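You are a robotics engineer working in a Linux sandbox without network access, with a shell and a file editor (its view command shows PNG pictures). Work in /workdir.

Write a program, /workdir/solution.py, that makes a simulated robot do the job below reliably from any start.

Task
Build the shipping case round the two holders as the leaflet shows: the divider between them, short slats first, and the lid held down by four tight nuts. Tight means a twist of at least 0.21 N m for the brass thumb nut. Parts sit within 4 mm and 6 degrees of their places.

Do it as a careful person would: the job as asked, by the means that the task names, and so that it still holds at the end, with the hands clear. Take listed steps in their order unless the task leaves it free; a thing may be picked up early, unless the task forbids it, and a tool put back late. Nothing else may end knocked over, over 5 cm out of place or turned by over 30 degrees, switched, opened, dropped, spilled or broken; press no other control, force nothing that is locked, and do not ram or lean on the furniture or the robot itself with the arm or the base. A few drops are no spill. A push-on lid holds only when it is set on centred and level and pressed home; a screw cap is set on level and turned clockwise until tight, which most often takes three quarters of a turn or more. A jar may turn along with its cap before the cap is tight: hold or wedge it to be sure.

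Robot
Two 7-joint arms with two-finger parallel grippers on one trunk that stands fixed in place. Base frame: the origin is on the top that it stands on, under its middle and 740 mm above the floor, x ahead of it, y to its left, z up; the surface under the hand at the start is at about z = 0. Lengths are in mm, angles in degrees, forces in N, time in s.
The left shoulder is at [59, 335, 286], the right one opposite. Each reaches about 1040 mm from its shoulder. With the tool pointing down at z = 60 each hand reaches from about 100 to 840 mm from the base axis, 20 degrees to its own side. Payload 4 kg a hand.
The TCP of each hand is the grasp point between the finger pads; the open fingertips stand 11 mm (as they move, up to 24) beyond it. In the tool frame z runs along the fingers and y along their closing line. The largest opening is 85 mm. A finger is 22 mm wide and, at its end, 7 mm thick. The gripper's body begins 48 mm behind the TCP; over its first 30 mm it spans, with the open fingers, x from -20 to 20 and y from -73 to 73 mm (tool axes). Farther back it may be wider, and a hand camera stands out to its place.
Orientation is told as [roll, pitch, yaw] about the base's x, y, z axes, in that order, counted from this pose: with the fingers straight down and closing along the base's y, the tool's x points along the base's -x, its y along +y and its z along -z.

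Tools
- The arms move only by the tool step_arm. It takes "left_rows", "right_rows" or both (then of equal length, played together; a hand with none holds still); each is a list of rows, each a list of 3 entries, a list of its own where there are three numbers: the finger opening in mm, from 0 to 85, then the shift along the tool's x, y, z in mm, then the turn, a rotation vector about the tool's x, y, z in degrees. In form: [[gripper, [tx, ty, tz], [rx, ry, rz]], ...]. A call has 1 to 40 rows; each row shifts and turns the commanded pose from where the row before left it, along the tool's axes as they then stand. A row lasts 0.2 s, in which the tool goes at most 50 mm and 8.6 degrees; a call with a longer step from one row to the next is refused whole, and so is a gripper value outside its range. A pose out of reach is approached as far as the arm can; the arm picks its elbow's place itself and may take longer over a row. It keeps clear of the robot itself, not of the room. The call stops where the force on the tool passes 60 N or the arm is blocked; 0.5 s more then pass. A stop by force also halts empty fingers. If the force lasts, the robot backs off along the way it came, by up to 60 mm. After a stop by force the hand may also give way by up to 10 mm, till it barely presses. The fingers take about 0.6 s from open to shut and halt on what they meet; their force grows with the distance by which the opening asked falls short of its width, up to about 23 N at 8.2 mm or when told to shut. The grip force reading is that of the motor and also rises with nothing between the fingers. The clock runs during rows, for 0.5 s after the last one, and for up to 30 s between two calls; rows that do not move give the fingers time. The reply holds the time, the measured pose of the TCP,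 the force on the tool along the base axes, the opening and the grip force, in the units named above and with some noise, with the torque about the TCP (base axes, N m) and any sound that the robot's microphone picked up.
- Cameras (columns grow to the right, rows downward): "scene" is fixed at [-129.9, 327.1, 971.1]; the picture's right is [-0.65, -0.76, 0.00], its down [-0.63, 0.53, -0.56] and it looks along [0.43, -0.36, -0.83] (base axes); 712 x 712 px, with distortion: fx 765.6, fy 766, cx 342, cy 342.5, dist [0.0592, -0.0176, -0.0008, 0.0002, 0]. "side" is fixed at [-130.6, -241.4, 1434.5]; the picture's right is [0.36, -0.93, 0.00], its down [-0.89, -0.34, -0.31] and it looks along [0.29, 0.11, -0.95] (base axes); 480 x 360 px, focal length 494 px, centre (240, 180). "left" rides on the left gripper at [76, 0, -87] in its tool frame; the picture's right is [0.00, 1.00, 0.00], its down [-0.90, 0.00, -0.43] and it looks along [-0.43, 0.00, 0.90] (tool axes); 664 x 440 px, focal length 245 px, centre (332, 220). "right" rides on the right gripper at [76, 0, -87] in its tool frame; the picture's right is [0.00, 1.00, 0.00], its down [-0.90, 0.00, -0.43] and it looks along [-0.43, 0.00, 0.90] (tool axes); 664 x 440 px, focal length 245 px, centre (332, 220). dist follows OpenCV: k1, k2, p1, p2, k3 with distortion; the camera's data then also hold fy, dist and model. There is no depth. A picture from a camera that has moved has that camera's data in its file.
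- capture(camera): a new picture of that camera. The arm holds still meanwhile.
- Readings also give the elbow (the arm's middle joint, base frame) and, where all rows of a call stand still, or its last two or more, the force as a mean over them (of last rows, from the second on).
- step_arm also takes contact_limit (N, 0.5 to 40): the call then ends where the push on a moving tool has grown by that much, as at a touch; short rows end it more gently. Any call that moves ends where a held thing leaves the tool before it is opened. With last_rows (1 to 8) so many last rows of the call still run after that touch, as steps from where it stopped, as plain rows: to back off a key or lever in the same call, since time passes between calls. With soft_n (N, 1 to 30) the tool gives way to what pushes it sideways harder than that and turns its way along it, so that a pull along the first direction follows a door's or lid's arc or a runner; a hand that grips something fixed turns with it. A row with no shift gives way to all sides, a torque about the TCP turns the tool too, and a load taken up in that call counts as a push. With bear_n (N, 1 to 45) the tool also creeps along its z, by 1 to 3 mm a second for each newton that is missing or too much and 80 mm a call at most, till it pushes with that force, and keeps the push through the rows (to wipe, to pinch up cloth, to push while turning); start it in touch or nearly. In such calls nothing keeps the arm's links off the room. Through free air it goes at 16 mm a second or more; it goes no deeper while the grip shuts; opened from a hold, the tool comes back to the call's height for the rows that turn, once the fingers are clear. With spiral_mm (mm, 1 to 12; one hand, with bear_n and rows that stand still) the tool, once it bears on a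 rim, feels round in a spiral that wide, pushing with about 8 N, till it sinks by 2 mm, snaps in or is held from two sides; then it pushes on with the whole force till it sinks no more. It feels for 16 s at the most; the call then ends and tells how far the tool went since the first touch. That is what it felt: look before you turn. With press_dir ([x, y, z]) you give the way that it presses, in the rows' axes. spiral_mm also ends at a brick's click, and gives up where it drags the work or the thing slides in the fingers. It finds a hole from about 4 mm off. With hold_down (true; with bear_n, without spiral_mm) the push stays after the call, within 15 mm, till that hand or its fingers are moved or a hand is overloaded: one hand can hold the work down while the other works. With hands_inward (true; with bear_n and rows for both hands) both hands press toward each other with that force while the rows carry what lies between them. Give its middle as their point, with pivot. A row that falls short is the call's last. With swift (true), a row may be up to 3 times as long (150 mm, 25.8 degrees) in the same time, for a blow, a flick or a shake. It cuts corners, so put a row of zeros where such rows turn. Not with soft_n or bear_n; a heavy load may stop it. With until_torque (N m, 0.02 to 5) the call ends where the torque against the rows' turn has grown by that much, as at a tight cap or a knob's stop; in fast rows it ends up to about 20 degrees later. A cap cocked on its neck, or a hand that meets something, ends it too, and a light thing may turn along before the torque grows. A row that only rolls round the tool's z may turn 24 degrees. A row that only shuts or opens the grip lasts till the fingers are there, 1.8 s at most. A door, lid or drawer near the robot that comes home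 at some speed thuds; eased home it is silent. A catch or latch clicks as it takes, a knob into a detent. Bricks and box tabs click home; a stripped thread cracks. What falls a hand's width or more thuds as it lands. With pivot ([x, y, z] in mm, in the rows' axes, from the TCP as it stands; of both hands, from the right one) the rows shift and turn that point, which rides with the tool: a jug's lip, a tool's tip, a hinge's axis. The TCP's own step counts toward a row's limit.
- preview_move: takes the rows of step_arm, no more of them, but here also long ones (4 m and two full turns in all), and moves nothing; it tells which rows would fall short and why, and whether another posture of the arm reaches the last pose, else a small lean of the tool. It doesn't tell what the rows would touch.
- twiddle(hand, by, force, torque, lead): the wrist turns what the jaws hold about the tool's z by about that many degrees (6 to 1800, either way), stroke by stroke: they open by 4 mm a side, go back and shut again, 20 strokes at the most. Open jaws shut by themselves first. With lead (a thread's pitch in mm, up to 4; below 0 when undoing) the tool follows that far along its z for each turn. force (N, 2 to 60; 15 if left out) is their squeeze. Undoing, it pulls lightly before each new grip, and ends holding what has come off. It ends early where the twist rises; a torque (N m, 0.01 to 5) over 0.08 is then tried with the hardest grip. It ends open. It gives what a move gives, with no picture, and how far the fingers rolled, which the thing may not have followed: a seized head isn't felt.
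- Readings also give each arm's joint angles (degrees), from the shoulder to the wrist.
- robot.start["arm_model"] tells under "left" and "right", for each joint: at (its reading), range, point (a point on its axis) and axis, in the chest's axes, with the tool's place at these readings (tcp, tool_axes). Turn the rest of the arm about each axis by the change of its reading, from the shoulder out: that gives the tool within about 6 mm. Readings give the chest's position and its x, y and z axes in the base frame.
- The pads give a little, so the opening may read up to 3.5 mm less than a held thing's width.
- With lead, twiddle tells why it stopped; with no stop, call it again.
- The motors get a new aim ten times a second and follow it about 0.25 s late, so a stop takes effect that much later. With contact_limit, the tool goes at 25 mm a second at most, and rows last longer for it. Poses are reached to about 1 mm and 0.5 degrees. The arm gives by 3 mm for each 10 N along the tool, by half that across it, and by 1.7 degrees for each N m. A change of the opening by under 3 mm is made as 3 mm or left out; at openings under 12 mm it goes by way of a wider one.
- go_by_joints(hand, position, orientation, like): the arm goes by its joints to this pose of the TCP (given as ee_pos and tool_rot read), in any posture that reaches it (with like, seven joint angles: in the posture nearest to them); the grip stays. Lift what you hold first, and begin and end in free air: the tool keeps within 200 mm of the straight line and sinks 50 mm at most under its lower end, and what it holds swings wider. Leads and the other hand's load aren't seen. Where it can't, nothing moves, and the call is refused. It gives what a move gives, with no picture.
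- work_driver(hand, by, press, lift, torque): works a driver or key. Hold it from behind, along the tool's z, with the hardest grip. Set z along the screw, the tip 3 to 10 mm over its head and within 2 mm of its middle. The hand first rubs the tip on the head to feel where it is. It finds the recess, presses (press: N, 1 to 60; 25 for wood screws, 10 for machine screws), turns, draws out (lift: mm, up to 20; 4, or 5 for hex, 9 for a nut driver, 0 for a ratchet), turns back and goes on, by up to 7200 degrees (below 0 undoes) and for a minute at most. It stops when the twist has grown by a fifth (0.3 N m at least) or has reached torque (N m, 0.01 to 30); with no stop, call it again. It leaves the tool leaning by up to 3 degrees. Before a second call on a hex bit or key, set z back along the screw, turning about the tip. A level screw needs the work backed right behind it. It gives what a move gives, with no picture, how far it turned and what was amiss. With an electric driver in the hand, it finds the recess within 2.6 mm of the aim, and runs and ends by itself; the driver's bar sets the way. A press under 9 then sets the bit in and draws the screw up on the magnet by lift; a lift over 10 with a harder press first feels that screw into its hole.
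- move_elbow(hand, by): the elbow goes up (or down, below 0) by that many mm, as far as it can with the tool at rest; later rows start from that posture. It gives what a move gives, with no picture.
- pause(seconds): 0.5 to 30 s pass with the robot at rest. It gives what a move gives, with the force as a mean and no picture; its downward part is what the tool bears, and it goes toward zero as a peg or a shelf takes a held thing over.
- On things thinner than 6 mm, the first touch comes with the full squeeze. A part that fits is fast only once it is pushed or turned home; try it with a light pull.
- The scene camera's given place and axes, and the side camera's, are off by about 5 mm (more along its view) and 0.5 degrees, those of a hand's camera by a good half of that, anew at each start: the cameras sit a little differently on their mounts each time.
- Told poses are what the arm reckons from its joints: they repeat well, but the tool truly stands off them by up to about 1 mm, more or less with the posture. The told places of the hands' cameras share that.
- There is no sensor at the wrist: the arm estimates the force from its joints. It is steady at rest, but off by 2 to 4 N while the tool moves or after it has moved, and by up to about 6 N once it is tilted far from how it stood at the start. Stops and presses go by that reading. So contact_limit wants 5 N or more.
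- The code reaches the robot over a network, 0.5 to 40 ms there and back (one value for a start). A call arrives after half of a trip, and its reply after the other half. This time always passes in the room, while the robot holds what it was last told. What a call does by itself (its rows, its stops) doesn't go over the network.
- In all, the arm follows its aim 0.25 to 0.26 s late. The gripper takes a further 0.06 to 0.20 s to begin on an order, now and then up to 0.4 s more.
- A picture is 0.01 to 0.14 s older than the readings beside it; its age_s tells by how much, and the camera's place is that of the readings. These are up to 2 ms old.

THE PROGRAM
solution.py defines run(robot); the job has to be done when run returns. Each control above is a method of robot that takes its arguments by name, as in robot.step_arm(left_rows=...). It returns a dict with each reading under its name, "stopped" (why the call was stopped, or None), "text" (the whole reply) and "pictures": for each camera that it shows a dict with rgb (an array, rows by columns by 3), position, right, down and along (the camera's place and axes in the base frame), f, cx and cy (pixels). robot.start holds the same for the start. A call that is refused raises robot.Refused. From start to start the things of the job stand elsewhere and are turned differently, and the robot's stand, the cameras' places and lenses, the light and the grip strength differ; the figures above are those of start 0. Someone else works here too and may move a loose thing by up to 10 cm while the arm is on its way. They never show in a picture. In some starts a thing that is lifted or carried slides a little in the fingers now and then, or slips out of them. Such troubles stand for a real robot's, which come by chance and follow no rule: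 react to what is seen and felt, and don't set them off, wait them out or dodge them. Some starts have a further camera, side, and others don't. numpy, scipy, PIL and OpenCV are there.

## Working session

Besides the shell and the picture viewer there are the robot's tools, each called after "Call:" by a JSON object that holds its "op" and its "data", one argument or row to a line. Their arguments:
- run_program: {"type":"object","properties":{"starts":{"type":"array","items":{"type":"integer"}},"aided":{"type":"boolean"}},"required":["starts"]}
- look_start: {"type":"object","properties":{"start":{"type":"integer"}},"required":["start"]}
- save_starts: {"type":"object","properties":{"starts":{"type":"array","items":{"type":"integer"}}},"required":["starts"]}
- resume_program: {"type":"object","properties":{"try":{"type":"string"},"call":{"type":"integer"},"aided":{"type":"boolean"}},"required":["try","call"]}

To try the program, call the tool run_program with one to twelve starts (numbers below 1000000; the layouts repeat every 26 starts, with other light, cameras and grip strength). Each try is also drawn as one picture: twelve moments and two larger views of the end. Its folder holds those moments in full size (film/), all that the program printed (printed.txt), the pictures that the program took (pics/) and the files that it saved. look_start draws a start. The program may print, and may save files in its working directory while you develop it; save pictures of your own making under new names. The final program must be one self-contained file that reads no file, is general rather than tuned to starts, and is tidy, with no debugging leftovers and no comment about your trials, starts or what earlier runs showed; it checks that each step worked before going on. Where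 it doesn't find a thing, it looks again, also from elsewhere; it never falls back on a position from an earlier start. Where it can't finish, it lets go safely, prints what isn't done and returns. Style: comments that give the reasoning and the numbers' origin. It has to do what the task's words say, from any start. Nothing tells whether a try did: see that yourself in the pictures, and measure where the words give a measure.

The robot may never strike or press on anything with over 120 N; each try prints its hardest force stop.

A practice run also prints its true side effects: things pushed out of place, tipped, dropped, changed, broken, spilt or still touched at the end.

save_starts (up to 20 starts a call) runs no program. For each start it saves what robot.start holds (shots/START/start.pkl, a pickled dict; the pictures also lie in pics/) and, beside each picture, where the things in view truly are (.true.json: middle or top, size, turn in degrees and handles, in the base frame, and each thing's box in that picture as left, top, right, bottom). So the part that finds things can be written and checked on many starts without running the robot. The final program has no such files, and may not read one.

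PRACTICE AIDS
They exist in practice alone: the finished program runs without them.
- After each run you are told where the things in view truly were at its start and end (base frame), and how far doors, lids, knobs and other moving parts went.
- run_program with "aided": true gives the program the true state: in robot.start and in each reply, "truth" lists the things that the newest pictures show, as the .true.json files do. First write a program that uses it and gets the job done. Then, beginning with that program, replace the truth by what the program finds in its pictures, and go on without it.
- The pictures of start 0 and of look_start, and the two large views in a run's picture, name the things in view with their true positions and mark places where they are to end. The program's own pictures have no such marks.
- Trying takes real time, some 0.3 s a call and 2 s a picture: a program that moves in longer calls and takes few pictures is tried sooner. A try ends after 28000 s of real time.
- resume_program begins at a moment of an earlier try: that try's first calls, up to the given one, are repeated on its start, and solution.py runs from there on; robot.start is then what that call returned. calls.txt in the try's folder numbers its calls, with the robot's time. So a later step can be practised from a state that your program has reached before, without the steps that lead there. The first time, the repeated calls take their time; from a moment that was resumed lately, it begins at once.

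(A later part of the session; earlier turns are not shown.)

```bash
cd /workdir && wc -l dev/p*.py && cat dev/p1_geometry.py
```

```text
  373 dev/p1_geometry.py
  411 dev/p2_vision.py
  215 dev/p3_arm.py
  713 dev/p4_job.py
 1712 total
"""Builds the shipping case: divider, two holders, twelve slats, lid and four thumb nuts.

All seeing is done with the hand cameras. Their mounts are calibrated first; after that every
part is found by laying its known edges over the pictures, on the table before it is gripped
and again in the fingers before it is set down. Lengths are in mm, angles in degrees; a pose
is a 4 x 4 matrix.
"""
import collections
import copy
import functools
import itertools

import cv2
import numpy as np
from scipy import ndimage
from scipy.spatial.transform import Rotation

# Sizes of the parts, triangulated from close pictures. The case's frame lies on the table
# under the middle of its floor, with x along the short side and y along the long one.
ROD_X, ROD_Y, ROD_TOP, ROD_RADIUS = 62.0, 103.0, 199.0, 4.0
PLATE_X, PLATE_Y = 77.0, 118.0          # half sizes of the floor and of the lid
FLOOR_TOP, RAIL_TOP, BLOCK_TOP = 12.0, 34.0, 36.0
SLAT_WIDTH, SLAT_HEIGHT, HOLE_RADIUS = 18.0, 27.0, 5.1
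LID_THICKNESS, HANDLE_TOP = 8.0, 34.0
LID_SEAT = FLOOR_TOP + 6 * SLAT_HEIGHT
NUT_RADIUS, NUT_HEIGHT, THREAD_PITCH = 13.0, 15.0, 1.25
NUT_SEAT = LID_SEAT + LID_THICKNESS
THREAD_TOP = 190.0                      # a nut slides over the rod's plain tip down to here
HOLDER_Y = 47.0                         # middles of the blocks that the holders go over
HOLDER_HEIGHT, HOLDER_TAPER = 158.0, 3.8
DIVIDER_HEIGHT, STAND_BOTTOM = 140.0, 6.0
RODS = [np.array([sx * ROD_X, sy * ROD_Y]) for sy in (-1, 1) for sx in (1, -1)]

X, Y, Z = np.eye(3)
GRAZING = 0.06                          # the sine of the flattest angle at which a face still shows


# ---------------------------------------------------------------- poses and solids

def pose(x=0.0, y=0.0, z=0.0, roll=0.0, pitch=0.0, yaw=0.0):
    out = np.eye(4)
    out[:3, :3] = Rotation.from_euler("xyz", [roll, pitch, yaw], degrees=True).as_matrix()
    out[:3, 3] = x, y, z
    return out


def twist(step):
    """The pose of a shift and a rotation vector."""
    out = pose(*step[:3])
    out[:3, :3] = Rotation.from_rotvec(step[3:], degrees=True).as_matrix()
    return out


def untwist(frame):
    return np.r_[frame[:3, 3], Rotation.from_matrix(frame[:3, :3]).as_rotvec(degrees=True)]


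def angles(frame):
    """Roll, pitch and yaw of a pose."""
    return Rotation.from_matrix(frame[:3, :3]).as_euler("xyz", degrees=True)


def shifted(frame, shift):
    """The pose moved along the base's axes."""
    return pose(*shift) @ frame


def inverse(frame):
    return np.linalg.inv(frame)


def carry(frame, points):
    return np.asarray(points, float) @ frame[:3, :3].T + frame[:3, 3]


def unit(vectors):
    vectors = np.asarray(vectors, float)
    return vectors / (np.linalg.norm(vectors, axis=-1, keepdims=True) + 1e-12)


def apart(a, b):
    """Level distance between two poses."""
    return float(np.linalg.norm(a[:2, 3] - b[:2, 3]))


def differ(a, b):
    """Whether two poses are more than 4 mm or 4 degrees apart."""
    return np.abs(untwist(inverse(a) @ b)).max() > 4


def box(xs, ys, zs, frame=np.eye(4)):
    """A solid: six planes (n, d), with n.p + d < 0 inside."""
    planes = [np.r_[sign * axis, -sign * bound]
              for axis, span in zip((X, Y, Z), (xs, ys, zs))
              for sign, bound in ((-1, min(span)), (1, max(span)))]
    return np.array(planes) @ inverse(frame)


def moved(solids, frame):
    return np.reshape(solids, (-1, 6, 4)) @ inverse(frame)


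def clearance(points, solids):
    """How far the points stay outside the solids (never more than the true distance)."""
    if len(solids) == 0:
        return np.inf
    depth = solids[:, :, :3] @ np.reshape(points, (-1, 3)).T + solids[:, :, 3:]
    return float(depth.max(axis=1).min())


def hidden(points, eye, solids, margin=1.0):
    """For each point: does the sight line from the eye pass through a solid before it?"""
    if len(solids) == 0:
        return np.zeros(len(points), bool)
    at_eye = (solids[:, :, :3] @ eye + solids[:, :, 3] - margin)[:, :, None]
    slope = solids[:, :, :3] @ (points - eye).T
    cut = -at_eye / np.where(np.abs(slope) < 1e-9, 1e-9, slope)
    enter = np.where(slope < 0, cut, 0.0).max(axis=1)
    leave = np.where(slope >= 0, cut, np.inf).min(axis=1)
    before = 1.0 - 4.0 / np.linalg.norm(points - eye, axis=1)
    return (enter < np.minimum(leave, before)).any(axis=0)


# ---------------------------------------------------------------- the gripper's shape

def finger_joint(opening):
    """(y, z) in the tool frame of the pin that carries a finger. It swings on a 57.5 mm link,
    which gives the stated 11 to 24 mm by which the tips stand beyond the TCP."""
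    y = 7.5 + opening / 2
    return y, -77.5 + np.sqrt(57.5 ** 2 - (y - 13.2) ** 2)


def tip_reach(opening):
    return finger_joint(opening)[1] + 44.5


def gripper_pieces(opening):
    """The gripper as boxes (x span, y span, z span, frame) in the tool frame."""
    y, z = finger_joint(opening)
    crank = np.radians(33.3) - np.arcsin((y - 13.2) / 57.5)
    elbow = (30.6 + 31.7 * np.cos(crank), -83.5 + 31.7 * np.sin(crank))
    links = [((13.2, -77.5), (y, z), 19.5, 6.0), (elbow, (y + 18, z - 6.5), 13.5, 6.0),
             ((y + 18, z - 6.5), (y, z), 11.0, 6.0), ((y + 3, z), (y - 2, z + 26), 11.0, 5.0)]
    pieces = []
    for side in (pose(), pose(yaw=180)):
        pieces.append(((-11, 11), (opening / 2, opening / 2 + 7), (z + 5, z + 44.5), side))
        for (y0, z0), (y1, z1), half_x, half in links:
            along = pose(0, y0, z0, roll=np.degrees(np.arctan2(y0 - y1, z1 - z0)))
            length = np.hypot(y1 - y0, z1 - z0)
            pieces.append(((-half_x, half_x), (-half, half), (-half, length + 2), side @ along))
    pieces.append(((-38, 38), (-38, 38), (-150, -64), pose()))      # the palm
    return pieces


CAMERA_AND_WRIST = [((58, 96), (-22, 22), (-115, -78), pose()), ((-48, 85), (-48, 48), (-350, -135), pose())]


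@functools.cache
def hand_solids(opening):
    return np.array([box(*piece) for piece in gripper_pieces(opening) + CAMERA_AND_WRIST])


@functools.cache
def hand_points(opening):
    """Points all over the hand, for testing how near it comes to things."""
    clouds = []
    for *spans, frame in gripper_pieces(opening) + CAMERA_AND_WRIST:
        ticks = [np.linspace(a, b, int(np.clip(abs(b - a) // 9 + 2, 3, 6))) for a, b in spans]
        clouds.append(carry(frame, list(itertools.product(*ticks))))
    return np.vstack(clouds)


# ---------------------------------------------------------------- the parts' shapes

def edge(a, b, faces, count=None, drop=(0, 0, 0), radius=0.0):
    """Sample points of a straight edge, as rows of: point, direction, the normals of the two
    faces that meet there, the way across the second face, and a radius for the flank of a rod.
    The edge shows where either normal reaches GRAZING toward the eye; so a shortened normal
    asks for a squarer view of its face."""
    a, b = np.array(a, float), np.array(b, float)
    length = np.linalg.norm(b - a)
    count = count or int(np.clip(length // 6, 2, 30))
    inset = min(0.3, 3.0 / length)
    return [np.r_[a + (b - a) * t, unit(b - a), faces[0], faces[1], drop, radius]
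            for t in np.linspace(inset, 1 - inset, count)]


def ring(x, y, z, radius, count=16, normal=Z, rim=False):
    """The edge of a hole in a level face; or a disc's rim, which also shows from the disc's side."""
    turns = np.linspace(0, 2 * np.pi, count, endpoint=False)
    return [np.r_[x + radius * c, y + radius * s, z, -s, c, 0, normal, (c, s, 0) if rim else normal, 0, 0, 0, 0]
            for c, s in zip(np.cos(turns), np.sin(turns))]


def placed(rows, frame):
    return [np.r_[carry(frame, row[:3]), np.ravel(row[3:15].reshape(4, 3) @ frame[:3, :3].T), row[15]] for row in rows]


def top_face(xs, ys, z, height, ends=None):
    """The four upper edges of a block."""
    down = (0, 0, -height)
    rows = []
    for x, out in zip(sorted(xs), (-X, X)):
        rows += edge((x, ys[0], z), (x, ys[1], z), (Z, out), ends, down)
    for y, out in zip(sorted(ys), (-Y, Y)):
        rows += edge((xs[0], y, z), (xs[1], y, z), (Z, out), None, down)
    return rows


class Shape:
    """A kind of part. Its origin is the middle of its underside and the fingers close along its y.

    groups: sets of edges, each of which has to show; least: the share of them that the pictures have
    to bear out; solids: the room it fills; inner: points on its material; feet: the points that have
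    to find their seat; width: what the fingers span; rest: the origin's height on the table;
    period: the turn after which it looks the same.

    For a part that has fallen, spines: one of each kind of its long edges; holds: frames at which
    the fingers can close along y, each with the width there; flip: how it can be turned over
    and still be the same."""

    def __init__(self, name, groups, least=0.0, solids=(), inner=(), feet=(), width=0.0, rest=0.0, period=180,
                 spines=(), holds=(), flip=np.eye(4)):
        self.name, self.least, self.width, self.rest, self.period = name, least, width, rest, period
        self.edges = np.array([np.r_[row, k] for k, rows in enumerate(groups) for row in rows])
        self.solids, self.inner, self.feet = np.array(solids), np.array(inner, float), np.array(feet, float)
        self.spines, self.holds, self.flip = np.array(spines, float), holds, flip


def slat_shape(name, span):
    """The holes lie at x = +-span, 15 mm from the ends. A face's outline counts where the face is
    seen at 14 degrees or more, its holes from 42 degrees on."""
    x, y, z = span + 15, SLAT_WIDTH / 2, SLAT_HEIGHT / 2
    flanks, ends, holes = [], {-1: [], 1: []}, {-1: [], 1: []}
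    for roll, side in itertools.product((0, 90, 180, 270), (-1, 1)):
        face, (half, out) = pose(z=z, roll=roll), (z, y) if roll % 180 else (y, z)
        flanks += placed(edge((-x, side * half, out), (x, side * half, out), (Z / 4, side * Y / 20),
                              None, -2 * out * Z), face)
        ends[side] += placed(edge((side * x, -half, out), (side * x, half, out), (Z / 4, side * X / 20),
                                  4, -2 * out * Z), face)
        if roll % 180 == 0:
            holes[side] += placed(ring(side * span, 0, out, HOLE_RADIUS, 12, Z / 11), face)
    holds = [(pose(along, 0, z, roll=roll), width) for along in np.linspace(-span, span, int(span // 10) + 1)
             for roll, width in ((0, SLAT_WIDTH), (90, SLAT_HEIGHT))]
    return Shape(name, [flanks, *ends.values(), *holes.values()], 0.7, [box((-x, x), (-y, y), (0, 2 * z))],
                 [(along, 0, z) for along in np.linspace(12 - span, span - 12, 9)], [(span, 0, 0), (-span, 0, 0)],
                 SLAT_WIDTH, spines=[((-x, y, 0), (x, y, 0))], holds=holds, flip=pose(z=2 * z, roll=180))


def lid_shape():
    """The long side and the handle run along x."""
    xs, ys, top = (-PLATE_Y, PLATE_Y), (-PLATE_X, PLATE_X), LID_THICKNESS
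    groups = [top_face(xs, ys, top, top), [row for y, x in RODS for row in ring(x, y, top, HOLE_RADIUS, 20)]]
    solids = [box(xs, ys, (0, top)), box((-50, 50), (-9, 9), (top, HANDLE_TOP))]
    return Shape("lid", groups, 0.65, solids, [(x, y, top) for x in (-85, 85) for y in (-66, 0, 66)],
                 [(x, y, 0) for y, x in RODS], 18.0, spines=[[(x, y, top) for x in xs] for y in ys],
                 holds=[(pose(x, 0, HANDLE_TOP - 12), 18.0) for x in (-38, 38)])


def case_shape():
    floor, rods = top_face((-PLATE_X, PLATE_X), (-PLATE_Y, PLATE_Y), FLOOR_TOP, FLOOR_TOP), []
    solids = [box((-PLATE_X, PLATE_X), (-PLATE_Y, PLATE_Y), (0, FLOOR_TOP))]
    for y in (-12.0, -5.8, 5.8, 12.0):      # the rails beside the divider's slot
        floor += edge((-40, y, RAIL_TOP), (40, y, RAIL_TOP), (Z, Z), 8)
    for x, y in RODS:
        for side in (-1, 1):            # the tips are sampled densely: under the lid nothing else shows
            rods += edge((x, y, 30), (x, y, NUT_SEAT), (Z, Z), 28, radius=side * ROD_RADIUS)
            rods += edge((x, y, NUT_SEAT + 3), (x, y, ROD_TOP), (Z, Z), 6, radius=side * ROD_RADIUS)
        rods += ring(x, y, ROD_TOP, ROD_RADIUS - 1, 12)
        solids.append(box((x - 4, x + 4), (y - 4, y + 4), (0, ROD_TOP)))
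    return Shape("case", [floor, rods], 0.5, solids, [(x, y, FLOOR_TOP) for x in (-55, 55) for y in (-70, 0, 70)])


def holder_shape():
    """An open tube of four 7 mm boards with notched ends; it widens upward. The wide boards face y."""
    def on_wide(x, z, depth=0.0):
        return x, 29.9 + 0.065 * z - depth, z

    def on_narrow(y, z, depth=0.0):
        return 33.4 + 0.0886 * z - depth, y, z

    wide_top = [(-47.7, 157.7), (-41.5, 157.7), (-26.9, 144.6), (26.9, 144.6), (41.5, 157.7), (47.7, 157.7)]
    narrow_top = [(-28.4, 156.5), (-17.3, 146.5), (17.3, 146.5), (28.4, 156.5)]
    wide_foot = [(-29, 0), (-16.3, 13.2), (16.3, 13.2), (29, 0)]
    narrow_foot = [(-19, 4), (-9.5, 14), (9.5, 14), (19, 4)]
    groups, solids, inner = [], [], []
    for turn in (pose(), pose(yaw=180)):
        wide, narrow, end = carry(turn, unit([(0, 1, -0.065), (1, 0, -0.089), (-1, 0, -0.081)]))
        lines = [([on_board(*point, depth) for point in top], (Z, Z if depth else out)) for depth in (0, 6.8)
                 for on_board, top, out in ((on_wide, wide_top, wide), (on_narrow, narrow_top, narrow))]
        lines += [([on_wide(-35, 0), on_wide(*wide_top[0])], (wide, end)),
                  ([on_wide(35, 0), on_wide(*wide_top[-1])], (wide, narrow)),
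                  ([on_wide(*point) for point in wide_foot], (wide, wide)),
                  ([on_narrow(*point) for point in narrow_foot], (narrow, narrow))]
        groups.append([row for line, faces in lines for a, b in itertools.pairwise(carry(turn, line))
                       for row in edge(a, b, faces, int(min(np.linalg.norm(b - a) // 5 + 1, 12)))])
        inner += list(carry(turn, [on_wide(x, 144.6, 3.4) for x in (-20, 20)] + [on_narrow(y, 146.5, 3.4) for y in (-10, 10)]))
        for low, high, half in ((0, 75, 38), (75, 145, 44)):
            solids.append(box((-half, half), (-7, 0), (low, high), turn @ pose(y=29.9, roll=-HOLDER_TAPER)))
            solids.append(box((-7, 0), (6 - half, half - 6), (low, high), turn @ pose(x=33.4, pitch=5)))
        solids += [box((34 * x, 48 * x), (25, 40), (144, HOLDER_HEIGHT), turn) for x in (-1, 1)]
    # It can be taken round the outside where it is narrow enough, clear of the hand holes at half height.
    holds = [(pose(z=z), 2 * on_wide(0, z)[1]) for z in (25, 40, 55, 120)]
    holds += [(pose(z=z, yaw=90), 2 * on_narrow(0, z)[0]) for z in (25, 40, 55)]
    return Shape("holder", groups, 0.55, solids, inner, [(x, y, 0) for x in (-27, 27) for y in (-22, 22)], 7.5, holds=holds,
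                 spines=[(on_wide(-35, 0), on_wide(*wide_top[0])), (on_wide(35, 0), on_wide(*wide_top[-1]))])


def divider_shape():
    top = DIVIDER_HEIGHT
    edges = top_face((-50, 50), (-3, 3), top, top, ends=2)
    for sx, sy in itertools.product((-1, 1), repeat=2):
        edges += edge((50 * sx, 3 * sy, 30), (50 * sx, 3 * sy, top), (sx * X, sy * Y), 10)
    return Shape("divider", [edges], 0.6, [box((-50, 50), (-3, 3), (0, top))],
                 [(x, 0, z) for x in (-42, 0, 42) for z in (60, 100, top)],
                 [(-40, 0, 0), (40, 0, 0)], 6.0, rest=STAND_BOTTOM, spines=[((50, 3, 0), (50, 3, top))],
                 holds=[(pose(x, 0, z), 6.0) for x in (-38, 0, 38) for z in (12, 70, top - 12)],
                 flip=pose(z=top, roll=180))


def nut_shapes():
    """A knurled disc on a collar of 18 by 5 mm, in each of NUT_LIES with the edges that then show well."""
    upright = [ring(0, 0, NUT_HEIGHT, NUT_RADIUS, 32), ring(0, 0, NUT_HEIGHT, 4.1, 16)]
    upside_down = ring(0, 0, 5, 13.3, 32, -Z) + ring(0, 0, 0, 5.1, 16, -Z)
    on_side = (ring(0, 0, NUT_HEIGHT, 13.3, 24, rim=True) + ring(0, 0, 5, 13.3, 24, -Z, True) + ring(0, 0, 0, 9, 12, -Z, True)
               + ring(0, 0, NUT_HEIGHT, 4.1, 12) + ring(0, 0, 0, 5.1, 12, -Z))
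    for side in (-1, 1):
        on_side += edge((0, 0, 5), (0, 0, NUT_HEIGHT), (Z, Z), 3, radius=side * 13.3)
    return [Shape("nut", [placed(rows, lie) for rows in groups], least, [box((-12, 12), (-12, 12), (0, NUT_HEIGHT), lie)],
                  carry(lie, [row[:3] for row in ring(0, 0, z, 8.5, 6)]), [(0, 0, 0)], 2 * NUT_RADIUS, period=period)
            for lie, (groups, least, z, period) in zip(NUT_LIES, ((upright, 0.6, NUT_HEIGHT, 0), ([on_side], 0.45, 10, 360),
                                                                  ([upside_down], 0.6, 5, 0)))]


def leaflet_shape():
    """An A3 sheet on a board that faces -x: its sides and its foot, and the printed frame 10 mm inside."""
    edges = [row for y, z in ((210, 0), (200, 10)) for a, b in itertools.pairwise([(-y, 290), (-y, z), (y, z), (y, 290)])
             for row in edge((0, *a), (0, *b), (-X, -X))]
    return Shape("leaflet", [edges], solids=[box((-1, 5), (-214, 214), (-5, 310))])


# The ways a nut can rest, each a quarter turn from the last: upright, on its side and upside down
NUT_LIES = [pose(), pose(-10, 0, NUT_RADIUS, pitch=90), pose(z=NUT_HEIGHT, pitch=180)]
NUT_SHAPES = nut_shapes()
NUT, SHORT, LONG = NUT_SHAPES[0], slat_shape("short slat", ROD_X), slat_shape("long slat", ROD_Y)
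LID, CASE, HOLDER, DIVIDER, LEAFLET = lid_shape(), case_shape(), holder_shape(), divider_shape(), leaflet_shape()


class Part:
    """A shape at a pose. support is the share of its edges that the pictures bore out; it is astray
    if it doesn't stand on the table as it was laid out."""

    def __init__(self, shape, frame, support=1.0, astray=False):
        self.shape, self.pose, self.support, self.astray = shape, frame, support, astray

    def solids(self):
        return moved(self.shape.solids, self.pose)

    def resting(self):
        """Its pose set flat on the table, if that is how it stands, so that a fit's small errors
        don't add up from look to look."""
        x, y, _ = carry(self.pose, self.shape.edges[:, :3].mean(axis=0) * Z)
        return self.pose if self.astray else pose(x, y, self.shape.rest, yaw=angles(self.pose)[2])


def joined(*solids):
    return np.concatenate([np.zeros((0, 6, 4))] + [np.reshape(some, (-1, 6, 4)) for some in solids])


def solids_of(parts):
    return joined(*(part.solids() for part in parts))
```

```bash
cd /workdir && cat dev/p2_vision.py
```

```text
# ---------------------------------------------------------------- seeing

def sample(image, pixels):
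    """The image at fractional pixel places."""
    flat = np.reshape(pixels, (-1, pixels.shape[-2], 2)).astype(np.float32)
    out = np.concatenate([cv2.remap(image, flat[first:first + 30000], None, cv2.INTER_LINEAR,       # remap's limit
                                    borderMode=cv2.BORDER_REPLICATE) for first in range(0, len(flat), 30000)])
    return out.reshape(pixels.shape[:-1] + image.shape[2:])


def edge_field(image, blur):
    """Edges as double-angle vectors of length 0 to 1. Summed along a line's normal they
    reward an edge that runs with the line and punish one that crosses it."""
    gx, gy = (cv2.Sobel(image, cv2.CV_32F, *order, scale=1 / 8) for order in ((1, 0), (0, 1)))
    xx, yy, xy = (gx * gx).sum(2), (gy * gy).sum(2), (gx * gy).sum(2)
    field = np.dstack([xx - yy, 2 * xy]) / (xx + yy + 9.0 ** 2)[..., None]    # grain stays under 9 a pixel
    return cv2.GaussianBlur(field, (0, 0), blur)


def camera_pose(picture):
    frame = pose(*picture["position"])
    frame[:3, :3] = Rotation.from_matrix(np.array([picture[key] for key in ("right", "down", "along")]).T).as_matrix()
    return frame


class View:
    """A hand camera's picture. holder is the camera's told pose on the tool, mount the correction
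    to that, and load the solids of what the fingers hold, in the tool frame."""

    def __init__(self, picture, holder, mount, opening, load=()):
        self.image = cv2.GaussianBlur(np.asarray(picture["rgb"], np.float32), (0, 0), 0.5)
        self.focal = picture["f"]
        self.centre = np.array([picture["cx"], picture["cy"]]) - 0.5
        self.told = camera_pose(picture)
        self.camera, self.tool = self.told @ twist(mount), self.told @ inverse(holder)
        self.opening, self.load = opening, load
        # Wood and brass are redder than the green mat, whose own tint depends on the camera.
        red, green = self.image[..., 0], self.image[..., 1]
        warmth = (red - green) / (red + green + 20)
        self.warmth = warmth - np.percentile(warmth[:240][green[:240] > 40], 12)

    @property
    def eye(self):
        return self.camera[:3, 3]

    def from_tool(self, tool):
        """The same camera with the tool at another pose."""
        view = copy.copy(self)
        view.camera, view.tool = tool @ inverse(self.tool) @ self.camera, tool
        return view

    def in_hand(self):
        """The view counted from the tool, for looking at what rides in the fingers."""
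        view = self.from_tool(pose())
        view.load = ()
        return view

    def depth(self, points):
        return (points - self.eye) @ self.camera[:3, 2]

    def project(self, points):
        local = (points - self.eye) @ self.camera[:3, :3]
        return local[..., :2] / np.maximum(local[..., 2:], 1.0) * self.focal + self.centre

    def within(self, pixels, border=4):
        height, width = self.image.shape[:2]
        return ((pixels >= border) & (pixels < (width - border, height - border))).all(axis=-1)

    def sees(self, points, solids=()):
        fingers = hand_solids(round(self.opening))[:-len(CAMERA_AND_WRIST)]
        blocks = joined(moved(joined(fingers, self.load), self.tool), solids)
        return self.within(self.project(points)) & (self.depth(points) > 20) & ~hidden(points, self.eye, blocks)

    def free(self):
        """1 where the picture isn't covered by the gripper, 0 there and along its border."""
        free = np.pad(np.ones(np.subtract(self.image.shape[:2], 2), np.float32), 1)
        for *spans, frame in gripper_pieces(self.opening):
            corners = carry(frame, list(itertools.product(*spans)))
            corners[:, 2] = np.maximum(corners[:, 2], -85)      # the rest is behind the camera
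            hull = cv2.convexHull(self.project(carry(self.tool, corners)).astype(np.int32))
            cv2.fillConvexPoly(free, hull, 0)
        return cv2.erode(free, np.ones((9, 9), np.uint8))

    def field(self):
        return edge_field(self.image, 1.0) * self.free[..., None]

    def plane(self, xs, ys, z):
        """Pixels of a level grid of points."""
        grid = np.stack(np.broadcast_arrays(xs[None, :], ys[:, None], z), axis=-1)
        return self.project(grid)


def trace(view, edges, frame):
    """Where a part's edge samples lie, in space and in the picture, and their normals there."""
    points, along = carry(frame, edges[:, :3]), edges[:, 3:6] @ frame[:3, :3].T
    points = points + edges[:, 15:16] * unit(np.cross(along, view.eye - points))
    pixels = view.project(points)
    normals = unit(view.project(points + 0.1 * along) - pixels)[:, ::-1] * (1, -1)
    return points, pixels, normals


def usable_edges(view, edges, frame, solids):
    """The samples that this view shows, without those whose side face is seen so nearly
    edge-on that its two edges blur into one."""
    points, pixels, normals = trace(view, edges, frame)
    sight = unit(view.eye - points) @ frame[:3, :3]
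    first, second = (edges[:, 6:9] * sight).sum(1), (edges[:, 9:12] * sight).sum(1)
    flank = np.abs(((view.project(points + edges[:, 12:15] @ frame[:3, :3].T) - pixels) * normals).sum(1))
    blurred = (second > 0) & (flank > 0.4) & (flank < 3.0)
    facing = (np.maximum(first, second) > GRAZING) | (edges[:, 15] != 0)
    return edges[facing & ~blurred & view.sees(points, solids)]


def find_steps(view, pixels, normals, reach):
    """Along each normal, the offset of the best colour step within reach, and its steepness."""
    ticks = np.arange(-reach - 2.5, reach + 2.51, 0.25)
    line = pixels[:, None] + normals[:, None] * ticks[:, None]
    along = (normals[:, ::-1] * (1, -1))[:, None]
    profile = sum(sample(view.image, line + k * along) for k in (-0.8, 0, 0.8)) / 3

    def steepness(values):
        return 4 * np.linalg.norm(ndimage.gaussian_filter1d(values, 1.5, axis=1, order=1), axis=2)

    slope = steepness(profile)
    peaks = (slope == ndimage.maximum_filter1d(slope, 5, axis=1)) & (np.abs(ticks) <= reach + 0.5)
    merit = np.sqrt(slope) * peaks / (1 + 0.5 * (ticks / reach) ** 2)
    best, rows = merit.argmax(1), np.arange(len(pixels))
    # The lens blurs light, not grey levels: only with the gamma undone is the step's middle
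    # where the edge is.
    slope_of_light = steepness((profile / 255) ** 2.2) * (np.abs(ticks - ticks[best, None]) <= 1.75)
    weight = np.maximum(slope_of_light - 0.6 * slope_of_light.max(1, keepdims=True), 0) + 1e-12
    return (weight * ticks).sum(1) / weight.sum(1), slope[rows, best] * (merit[rows, best] > 0)


LYING = (10, 10, 1.0, 0.3, 0.3, 6)      # how far a fit may move a part that rests on something level
FAR = (7, 4, 2.5, 1.5, 1.5)             # the pixels searched in each round of a fit that starts some mm off


def fit(shape, guess, views, freedom=LYING, solids=(), reaches=(4, 2.5, 1.5, 1.5)):
    """Moves the shape from the guess until its edges lie on the pictures' edges."""
    step, stiffness = np.zeros(6), np.diag(1 / np.array(freedom, float) ** 2)
    edges = [usable_edges(view, shape.edges, guess, solids) for view in views]
    pairs = [(view, rows) for view, rows in zip(views, edges) if len(rows)]
    if sum(map(len, edges)) < 12:
        return Part(shape, guess, 0.0)
    for reach in reaches:
        frame, slopes, offsets, strengths, slack = guess @ twist(step), [], [], [], []
        for view, rows in pairs:
            points, pixels, normals = trace(view, rows, frame)
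            offset, strength = find_steps(view, pixels, normals, reach)
            outward = (normals * (pixels - view.centre)).sum(1, keepdims=True)
            by_shift = np.hstack([normals * view.focal, -outward]) @ view.camera[:3, :3].T
            by_shift /= view.depth(points)[:, None]
            by_turn = np.radians(np.cross(points - frame[:3, 3], by_shift))
            slopes.append(np.hstack([by_shift @ guess[:3, :3], by_turn @ guess[:3, :3]]))
            offsets.append(offset)
            strengths.append(strength)
            slack.append(0.55 + 0.2 * view.focal / view.depth(points))      # the shapes are good to 0.2 mm
        slopes, offsets, found = np.vstack(slopes), np.hstack(offsets), np.hstack(strengths) > 5
        change = np.zeros(6)
        for scale in (reach, reach / 2, reach / 4, reach / 4):
            weight = found / (1 + ((offsets - slopes @ change) / scale) ** 2) ** 2 / 0.7 ** 2
            change = np.linalg.solve(slopes.T * weight @ slopes + stiffness,
                                     slopes.T * weight @ offsets - stiffness @ step)
        step = step + change
    agrees, groups = found & (np.abs(offsets - slopes @ change) < np.hstack(slack)), np.vstack(edges)[:, 16]
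    shown = [k for k in set(groups) if np.sum(groups == k) > np.sum(shape.edges[:, 16] == k) / 3]
    support = min([agrees.mean()] + [agrees[groups == k].mean() + 0.3 for k in shown])
    return Part(shape, guess @ twist(step), float(support))


def woodenness(part, views, solids=()):
    """The share of the part's inner points that don't show the mat's colour."""
    points, votes = carry(part.pose, part.shape.inner), []
    for view in views:
        pixels = view.project(points)
        bright = sample(view.image, pixels)[:, 0] > 225         # where the red is clipped, the colour is lost
        votes += list(((sample(view.warmth, pixels) > 0.045) | bright)[view.sees(points, solids)])
    return float(np.mean(votes)) if votes else 0.0


def level_template(shape, yaw):
    """The shape's level upper edges, turned: their places, their heights in steps of 4 mm below the
    topmost one, and their normals as double-angle vectors."""
    rows = shape.edges[(np.abs(shape.edges[:, 5]) < 0.8) & (shape.edges[:, [8, 11]].max(axis=1) > 0.01)]
    turn = pose(z=shape.rest, yaw=yaw)
    points, along = carry(turn, rows[:, :3]), rows[:, 3:6] @ turn[:3, :3].T
    double = 2 * np.arctan2(along[:, 0], -along[:, 1])
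    top = points[:, 2].max()
    heights = np.round(top - 4 * np.round((top - points[:, 2]) / 4 - 1e-6), 1)
    return points[:, :2], heights, np.c_[np.cos(double), np.sin(double)].astype(np.float32)


def candidates(shape, views, region, count):
    """Rough poses of a shape that rests on the table in region = (x0, x1, y0, y1). The pictures
    are laid onto the planes of its edges, where only edges at that height agree between them."""
    cell = 2.0 if shape.period else 1.0
    places, heights, _ = level_template(shape, 0)
    extent = np.linalg.norm(places, axis=1).max()
    pad = int(extent / cell) + 2
    xs, ys = (np.arange(a - pad * cell, b + pad * cell, cell) for a, b in (region[:2], region[2:]))
    fields = {z: np.zeros((len(ys), len(xs), 3), np.float32) for z in set(heights)}
    for view in views:
        for z, total in fields.items():
            pixels = view.plane(xs, ys, z)
            seen = cv2.erode(sample(view.free, pixels), np.ones((5, 5), np.uint8))
            total += np.dstack([edge_field(sample(view.image, pixels), 0.9) * seen[..., None], seen])
    fields = {z: [total[..., k] / np.maximum(total[..., 2], 1) for k in (0, 1)] for z, total in fields.items()}
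    best = np.full((len(ys) - 2 * pad, len(xs) - 2 * pad), -1.0, np.float32)
    best_yaw = np.zeros_like(best)
    for yaw in np.arange(0, shape.period or 1, np.degrees(1.8 * cell / extent)):
        score = np.zeros_like(best)
        places, heights, normals = level_template(shape, yaw)
        for (i, j), z, normal in zip(np.round(places / cell).astype(int) + pad, heights, normals):
            for field, weight in zip(fields[z], normal):
                score += weight * field[j:j + best.shape[0], i:i + best.shape[1]]
        score /= len(places)
        best_yaw[score > best] = yaw
        best = np.maximum(best, score)
    rows, columns = np.nonzero((best == ndimage.maximum_filter(best, 7)) & (best > 0.1))
    order = np.argsort(-best[rows, columns])[:count]
    return [Part(shape, pose(xs[columns[k] + pad], ys[rows[k] + pad], shape.rest, yaw=best_yaw[rows[k], columns[k]]))
            for k in order]


def nut_candidates(views, region, solids, level=0.0):
    """Rough poses of nuts that may lie any way. On its side a nut has few plain edges, but brass has far
    less blue in it than the mat or the lid, so it is looked for as a spot of that colour."""
    xs, ys = (np.arange(a - 24, b + 25, 2.0) for a, b in (region[:2], region[2:]))
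    layers = []
    for view in views:
        pixels = view.plane(xs, ys, level + 10)
        red, _, blue = np.moveaxis(sample(view.image, pixels), 2, 0)
        layers.append(np.ma.array((red - blue) / (red + blue + 20), mask=sample(view.free, pixels) < 1))
    brass, radius = np.ma.median(np.ma.stack(layers), axis=0).filled(0), 2 * np.hypot(*np.mgrid[-11:12, -11:12])
    score = (cv2.filter2D(brass, -1, (radius < 9) / np.sum(radius < 9))
             - ndimage.percentile_filter(brass, 70, footprint=(radius > 18) & (radius < 23)))[12:-12, 12:-12]
    spots = sorted((-score[j, i], xs[i + 12], ys[j + 12])
                   for j, i in np.argwhere((score == ndimage.maximum_filter(score, 11)) & (score > 0.12)))
    spots = [(x, y) for _, x, y in spots if clearance([x, y, level + 10], solids) > 5][:5]
    return [Part(shape, pose(x, y, level, yaw=yaw))
            for x, y in spots for shape in NUT_SHAPES for yaw in range(0, shape.period or 1, 30)]


def clearest(fits, views, count, solids, gap):
    """Up to count of the fits that are well borne out and whose inner points keep that gap from the solids."""
    parts = []
    for part in sorted(fits, key=lambda part: -part.support):
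        inner = carry(part.pose, part.shape.inner)
        if (part.support >= part.shape.least and woodenness(part, views, solids) > 0.75
                and clearance(inner, solids_of(parts)) > 5 and clearance(inner, solids) > gap):
            parts.append(part)
    return parts[:count]


def detect(guesses, views, count, solids):
    """Up to count of the guessed parts, as they truly rest. Heights come out right to 1.5 mm, so
    a fit that sinks or rises farther counts for less."""
    fits = [fit(guess.shape, guess.pose, views, solids=solids, reaches=(4, 4, 2.5, 1.5, 1.5)) for guess in guesses]
    for part, guess in zip(fits, guesses):
        part.support -= max(abs(part.pose[2, 3] - guess.pose[2, 3]) - 1.5, 0) / 10
        part.astray = guess.pose[2, 3] > guess.shape.rest
    return clearest(fits, views, count, solids, 1)


def edge_strength(view, points, along):
    """How plainly the picture shows edges that run through the points in those directions."""
    pixels = view.project(points)
    x, y = np.moveaxis(unit(view.project(points + along) - pixels), -1, 0)
    return (sample(view.field, pixels) * np.stack([y * y - x * x, -2 * x * y], axis=-1)).sum(-1)


def stray_lines(view, parts):
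    """The picture's straight lines that are no edges of the gripper or of these parts, as pairs of pixels."""
    free = view.free.copy()
    for part in parts:
        places, along = part.shape.edges[:, :3], part.shape.edges[:, 3:6]
        strokes = carry(part.pose, np.stack([places - 5 * along, places + 5 * along], axis=1))
        cv2.polylines(free, np.round(view.project(strokes[view.depth(strokes[:, 0]) > 50])).astype(np.int32), False, 0, 2)
    ends = cv2.createLineSegmentDetector().detect(view.image[..., 0].astype(np.uint8))[0].reshape(-1, 2, 2)
    clear = sample(free, np.linspace(ends[:, 0], ends[:, 1], 10, axis=1)).mean(axis=1) > 0.3
    return ends[clear & (np.linalg.norm(ends[:, 0] - ends[:, 1], axis=1) > 22) & sample(view.free, ends).all(axis=1)]


def stray_edges(views, parts, solids):
    """The plainest straight edges over the table that belong to none of the parts and solids, as pairs
    of end points. Each line in one picture is cut with the planes of the lines in the others."""
    fans, found = [], []
    for view in views:
        ends = stray_lines(view, parts)
        rays = np.dstack([(ends - view.centre) / view.focal, np.ones((len(ends), 2))]) @ view.camera[:3, :3].T
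        fans.append((view.eye, unit(rays), unit(np.cross(rays[:, 0], rays[:, 1]))))
    for (eye, rays, planes), (other_eye, other_rays, other_planes) in itertools.permutations(fans, 2):
        a, b = np.nonzero(np.abs(planes @ other_planes.T) < 0.97)       # planes that cross at 14 degrees or more
        depth = (other_planes[b] @ (other_eye - eye))[:, None, None] / (rays[a] @ other_planes[b, :, None] + 1e-9)
        ends = eye + depth * rays[a]
        toward = unit(ends.mean(axis=1) - other_eye)[:, :, None]
        overlap = (other_rays[b] @ toward).min(axis=(1, 2)) > other_rays.prod(axis=1).sum(axis=1)[b]
        length = np.linalg.norm(ends[:, 0] - ends[:, 1], axis=1)
        over_table = ((ends > (60, -720, 3)) & (ends < (680, 720, 260))).all(axis=(1, 2))
        found.append(ends[overlap & over_table & (length > 45) & (length < 245)])
    ends = np.vstack(found)
    points = ends[:, :1] + np.linspace(0.05, 0.95, 8)[:, None] * (ends[:, 1:] - ends[:, :1])
    clear = np.all([(points @ solid[:, :3].T + solid[:, 3]).max(axis=2) > 3 for solid in solids], axis=0).mean(axis=1) > 0.5
    ends, points = ends[clear], points[clear]
    along = unit(ends[:, 1:] - ends[:, :1])
    score = sum(np.maximum(edge_strength(view, points, along).mean(axis=1), 0) ** 2 for view in views)
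    score, chosen = score * np.linalg.norm(ends[:, 0] - ends[:, 1], axis=1) ** 0.25, []
    for _ in range(min(len(ends), 90)):     # a line's other pieces count for less once it has been chosen
        best = ends[score.argmax()]
        in_line = np.linalg.norm(np.cross(ends - best[0], unit(best[1] - best[0])), axis=2).max(axis=1) < 4
        same = np.minimum(np.abs(ends - best).max(axis=(1, 2)), np.abs(ends - best[::-1]).max(axis=(1, 2))) < 15
        score[in_line] *= np.where(same[in_line], 0, 0.8)
        chosen.append(best)
    return chosen


def line_frame(start, end):
    """A frame at start whose x points to end."""
    frame = pose(*start)
    frame[:3, :3] = Rotation.align_vectors([end - start], [X])[0].as_matrix()
    return frame


def detect_astray(shape, views, strays, count, solids, leniency):
    """Up to count parts of this shape in any pose: one of its long edges is laid along a stray
    edge, end to end, and it is turned about that in steps that move it by 8 mm."""
    rows = shape.edges[::max(1, len(shape.edges) // 90)]
    girth = np.abs(carry(inverse(line_frame(*shape.spines[0])), rows[:, :3])[:, 1:]).max()
    rolls = np.array([pose(roll=roll) for roll in np.arange(0, 360, np.degrees(8 / girth))])
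    guesses, fits = [], []
    for ends, spine in itertools.product(strays, shape.spines):
        frames = np.vstack([line_frame(*seen) @ rolls @ inverse(line_frame(*own))
                            for seen in (ends, ends[::-1]) for own in (spine, spine[::-1])])
        points, along, first, second = (rows[:, k:k + 3] @ frames[:, :3, :3].transpose(0, 2, 1) for k in (0, 3, 6, 9))
        points += frames[:, None, :3, 3]
        total, shown = 0, 1
        for view in views:
            sight = unit(view.eye - points)
            facing = np.maximum((first * sight).sum(2), (second * sight).sum(2)) > GRAZING
            total, shown = total + (edge_strength(view, points, along) * facing).sum(1), shown + facing.sum(1)
        score = total / shown * (points[..., 2].min(axis=1) > -5)
        guesses += [(score[k], frames[k]) for k in np.argsort(-score)[:2]]
    for _, frame in sorted(guesses, key=lambda guess: -guess[0]):
        inner = carry(frame, shape.inner)
        new = all(np.linalg.norm(carry(part.pose, shape.inner).mean(0) - inner.mean(0)) > 5 for part in fits)
        if new and clearance(inner, solids) > -2.5 and len(fits) < 12 + 6 * count:
            for reaches in ((5, 4, 2.5, 1.5), (4, 2.5, 1.5, 1.5)):
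                part = fit(shape, frame, views, (8,) * 6, solids, reaches)
                frame = part.pose
            fits.append(Part(shape, frame @ shape.flip if frame[2, 2] < 0 else frame, part.support + leniency, True))
    return clearest(fits, views, count, solids, -2)       # it may lean on something


def holes_in(view, z):
    """Middles of the dark round holes in the faces that lie z above the table."""
    xs, ys = np.arange(60.0, 560), np.arange(-700.0, 700)
    pixels = view.plane(xs, ys, z)
    sharp = np.linalg.norm(np.gradient(pixels, axis=1), axis=2) > 0.45      # a hole spans 4 pixels or more
    red = sample(view.image[..., 0], pixels)
    radius = np.hypot(*np.mgrid[-8:9, -8:9])
    core = cv2.filter2D(red, -1, (radius < 3.3) / np.sum(radius < 3.3))
    collar = cv2.erode(cv2.GaussianBlur(red, (0, 0), 0.8), ((radius > 6.6) & (radius < 7.6)).astype(np.uint8))
    contrast = (collar - core) / (collar + 20) * (sharp & view.within(pixels, 12))
    hole = Shape("hole", [ring(0, 0, 0, HOLE_RADIUS, 24)])
    fits = [fit(hole, pose(xs[i], ys[j], z), [view], (5, 5, 0.01, 0.01, 0.01, 0.01), reaches=(2, 1.5))
            for j, i in zip(*np.nonzero((contrast == ndimage.maximum_filter(contrast, 11)) & (contrast > 0.25)))]
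    return [part.pose[:3, 3] for part in fits if part.support > 0.85]


def calibrate(views):
    """The correction of a hand camera's told pose that makes the slats' and the lid's holes
    stand still from view to view. Also gives how many sightings agree with it."""
    sightings = [(k, place) for k, view in enumerate(views) for place in holes_in(view, SLAT_HEIGHT)]
    holes, used = [], set()
    for _, place in sightings:          # no two holes are nearer than 30 mm to each other
        near = [n for n, (_, other) in enumerate(sightings) if n not in used and np.linalg.norm(other - place) < 17]
        if len({sightings[n][0] for n in near}) == len(near) >= 3:
            used.update(near)
            holes.append([sightings[n] for n in near])
    if len(holes) < 4:
        return np.zeros(6), 0
    which = np.array([(n, k) for n, seen in enumerate(holes) for k, _ in seen])
    pixels = np.array([views[k].project(place) for seen in holes for k, place in seen])
    told = np.array([view.told for view in views])
    # The unknowns are the mount's shift and turn and the holes' places, each with a prior.
    prior = np.r_[np.zeros(6), np.ravel([seen[0][1] for seen in holes])]
    spread = np.r_[5, 5, 8, 0.5, 0.5, 0.5, np.full(3 * len(holes), 50.0)]

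    def errors(values):
        cameras = inverse(told @ twist(values[:6]))[which[:, 1]]
        local = np.einsum("nij,nj->ni", cameras[:, :3, :3], values[6:].reshape(-1, 3)[which[:, 0]]) + cameras[:, :3, 3]
        return np.r_[np.ravel(local[:, :2] / local[:, 2:] * views[0].focal + views[0].centre - pixels),
                     0.3 * (values - prior) / spread]

    values = prior.copy()
    for scales in ((10, 5, 2, 1), (3, 1.5, 0.8, 0.8)):
        for scale in scales:
            error = errors(values)
            slopes = np.array([(errors(values + 1e-3 * axis) - error) / 1e-3 for axis in np.eye(len(values))]).T
            weight = 1 / (1 + (error / scale) ** 2)
            weight[pixels.size:] = 1
            values -= np.linalg.solve(slopes.T * weight @ slopes, slopes.T * weight @ error)
        # Now it is plain which holes are the lid's. Their known heights fix the mount along its view.
        prior[8::3] = np.where(values[8::3] > (SLAT_HEIGHT + LID_THICKNESS) / 2, SLAT_HEIGHT, LID_THICKNESS)
        spread[8::3] = 0.2
    return values[:6], int(np.sum(np.abs(errors(values)[:pixels.size]).reshape(-1, 2).max(axis=1) < 0.8))
```

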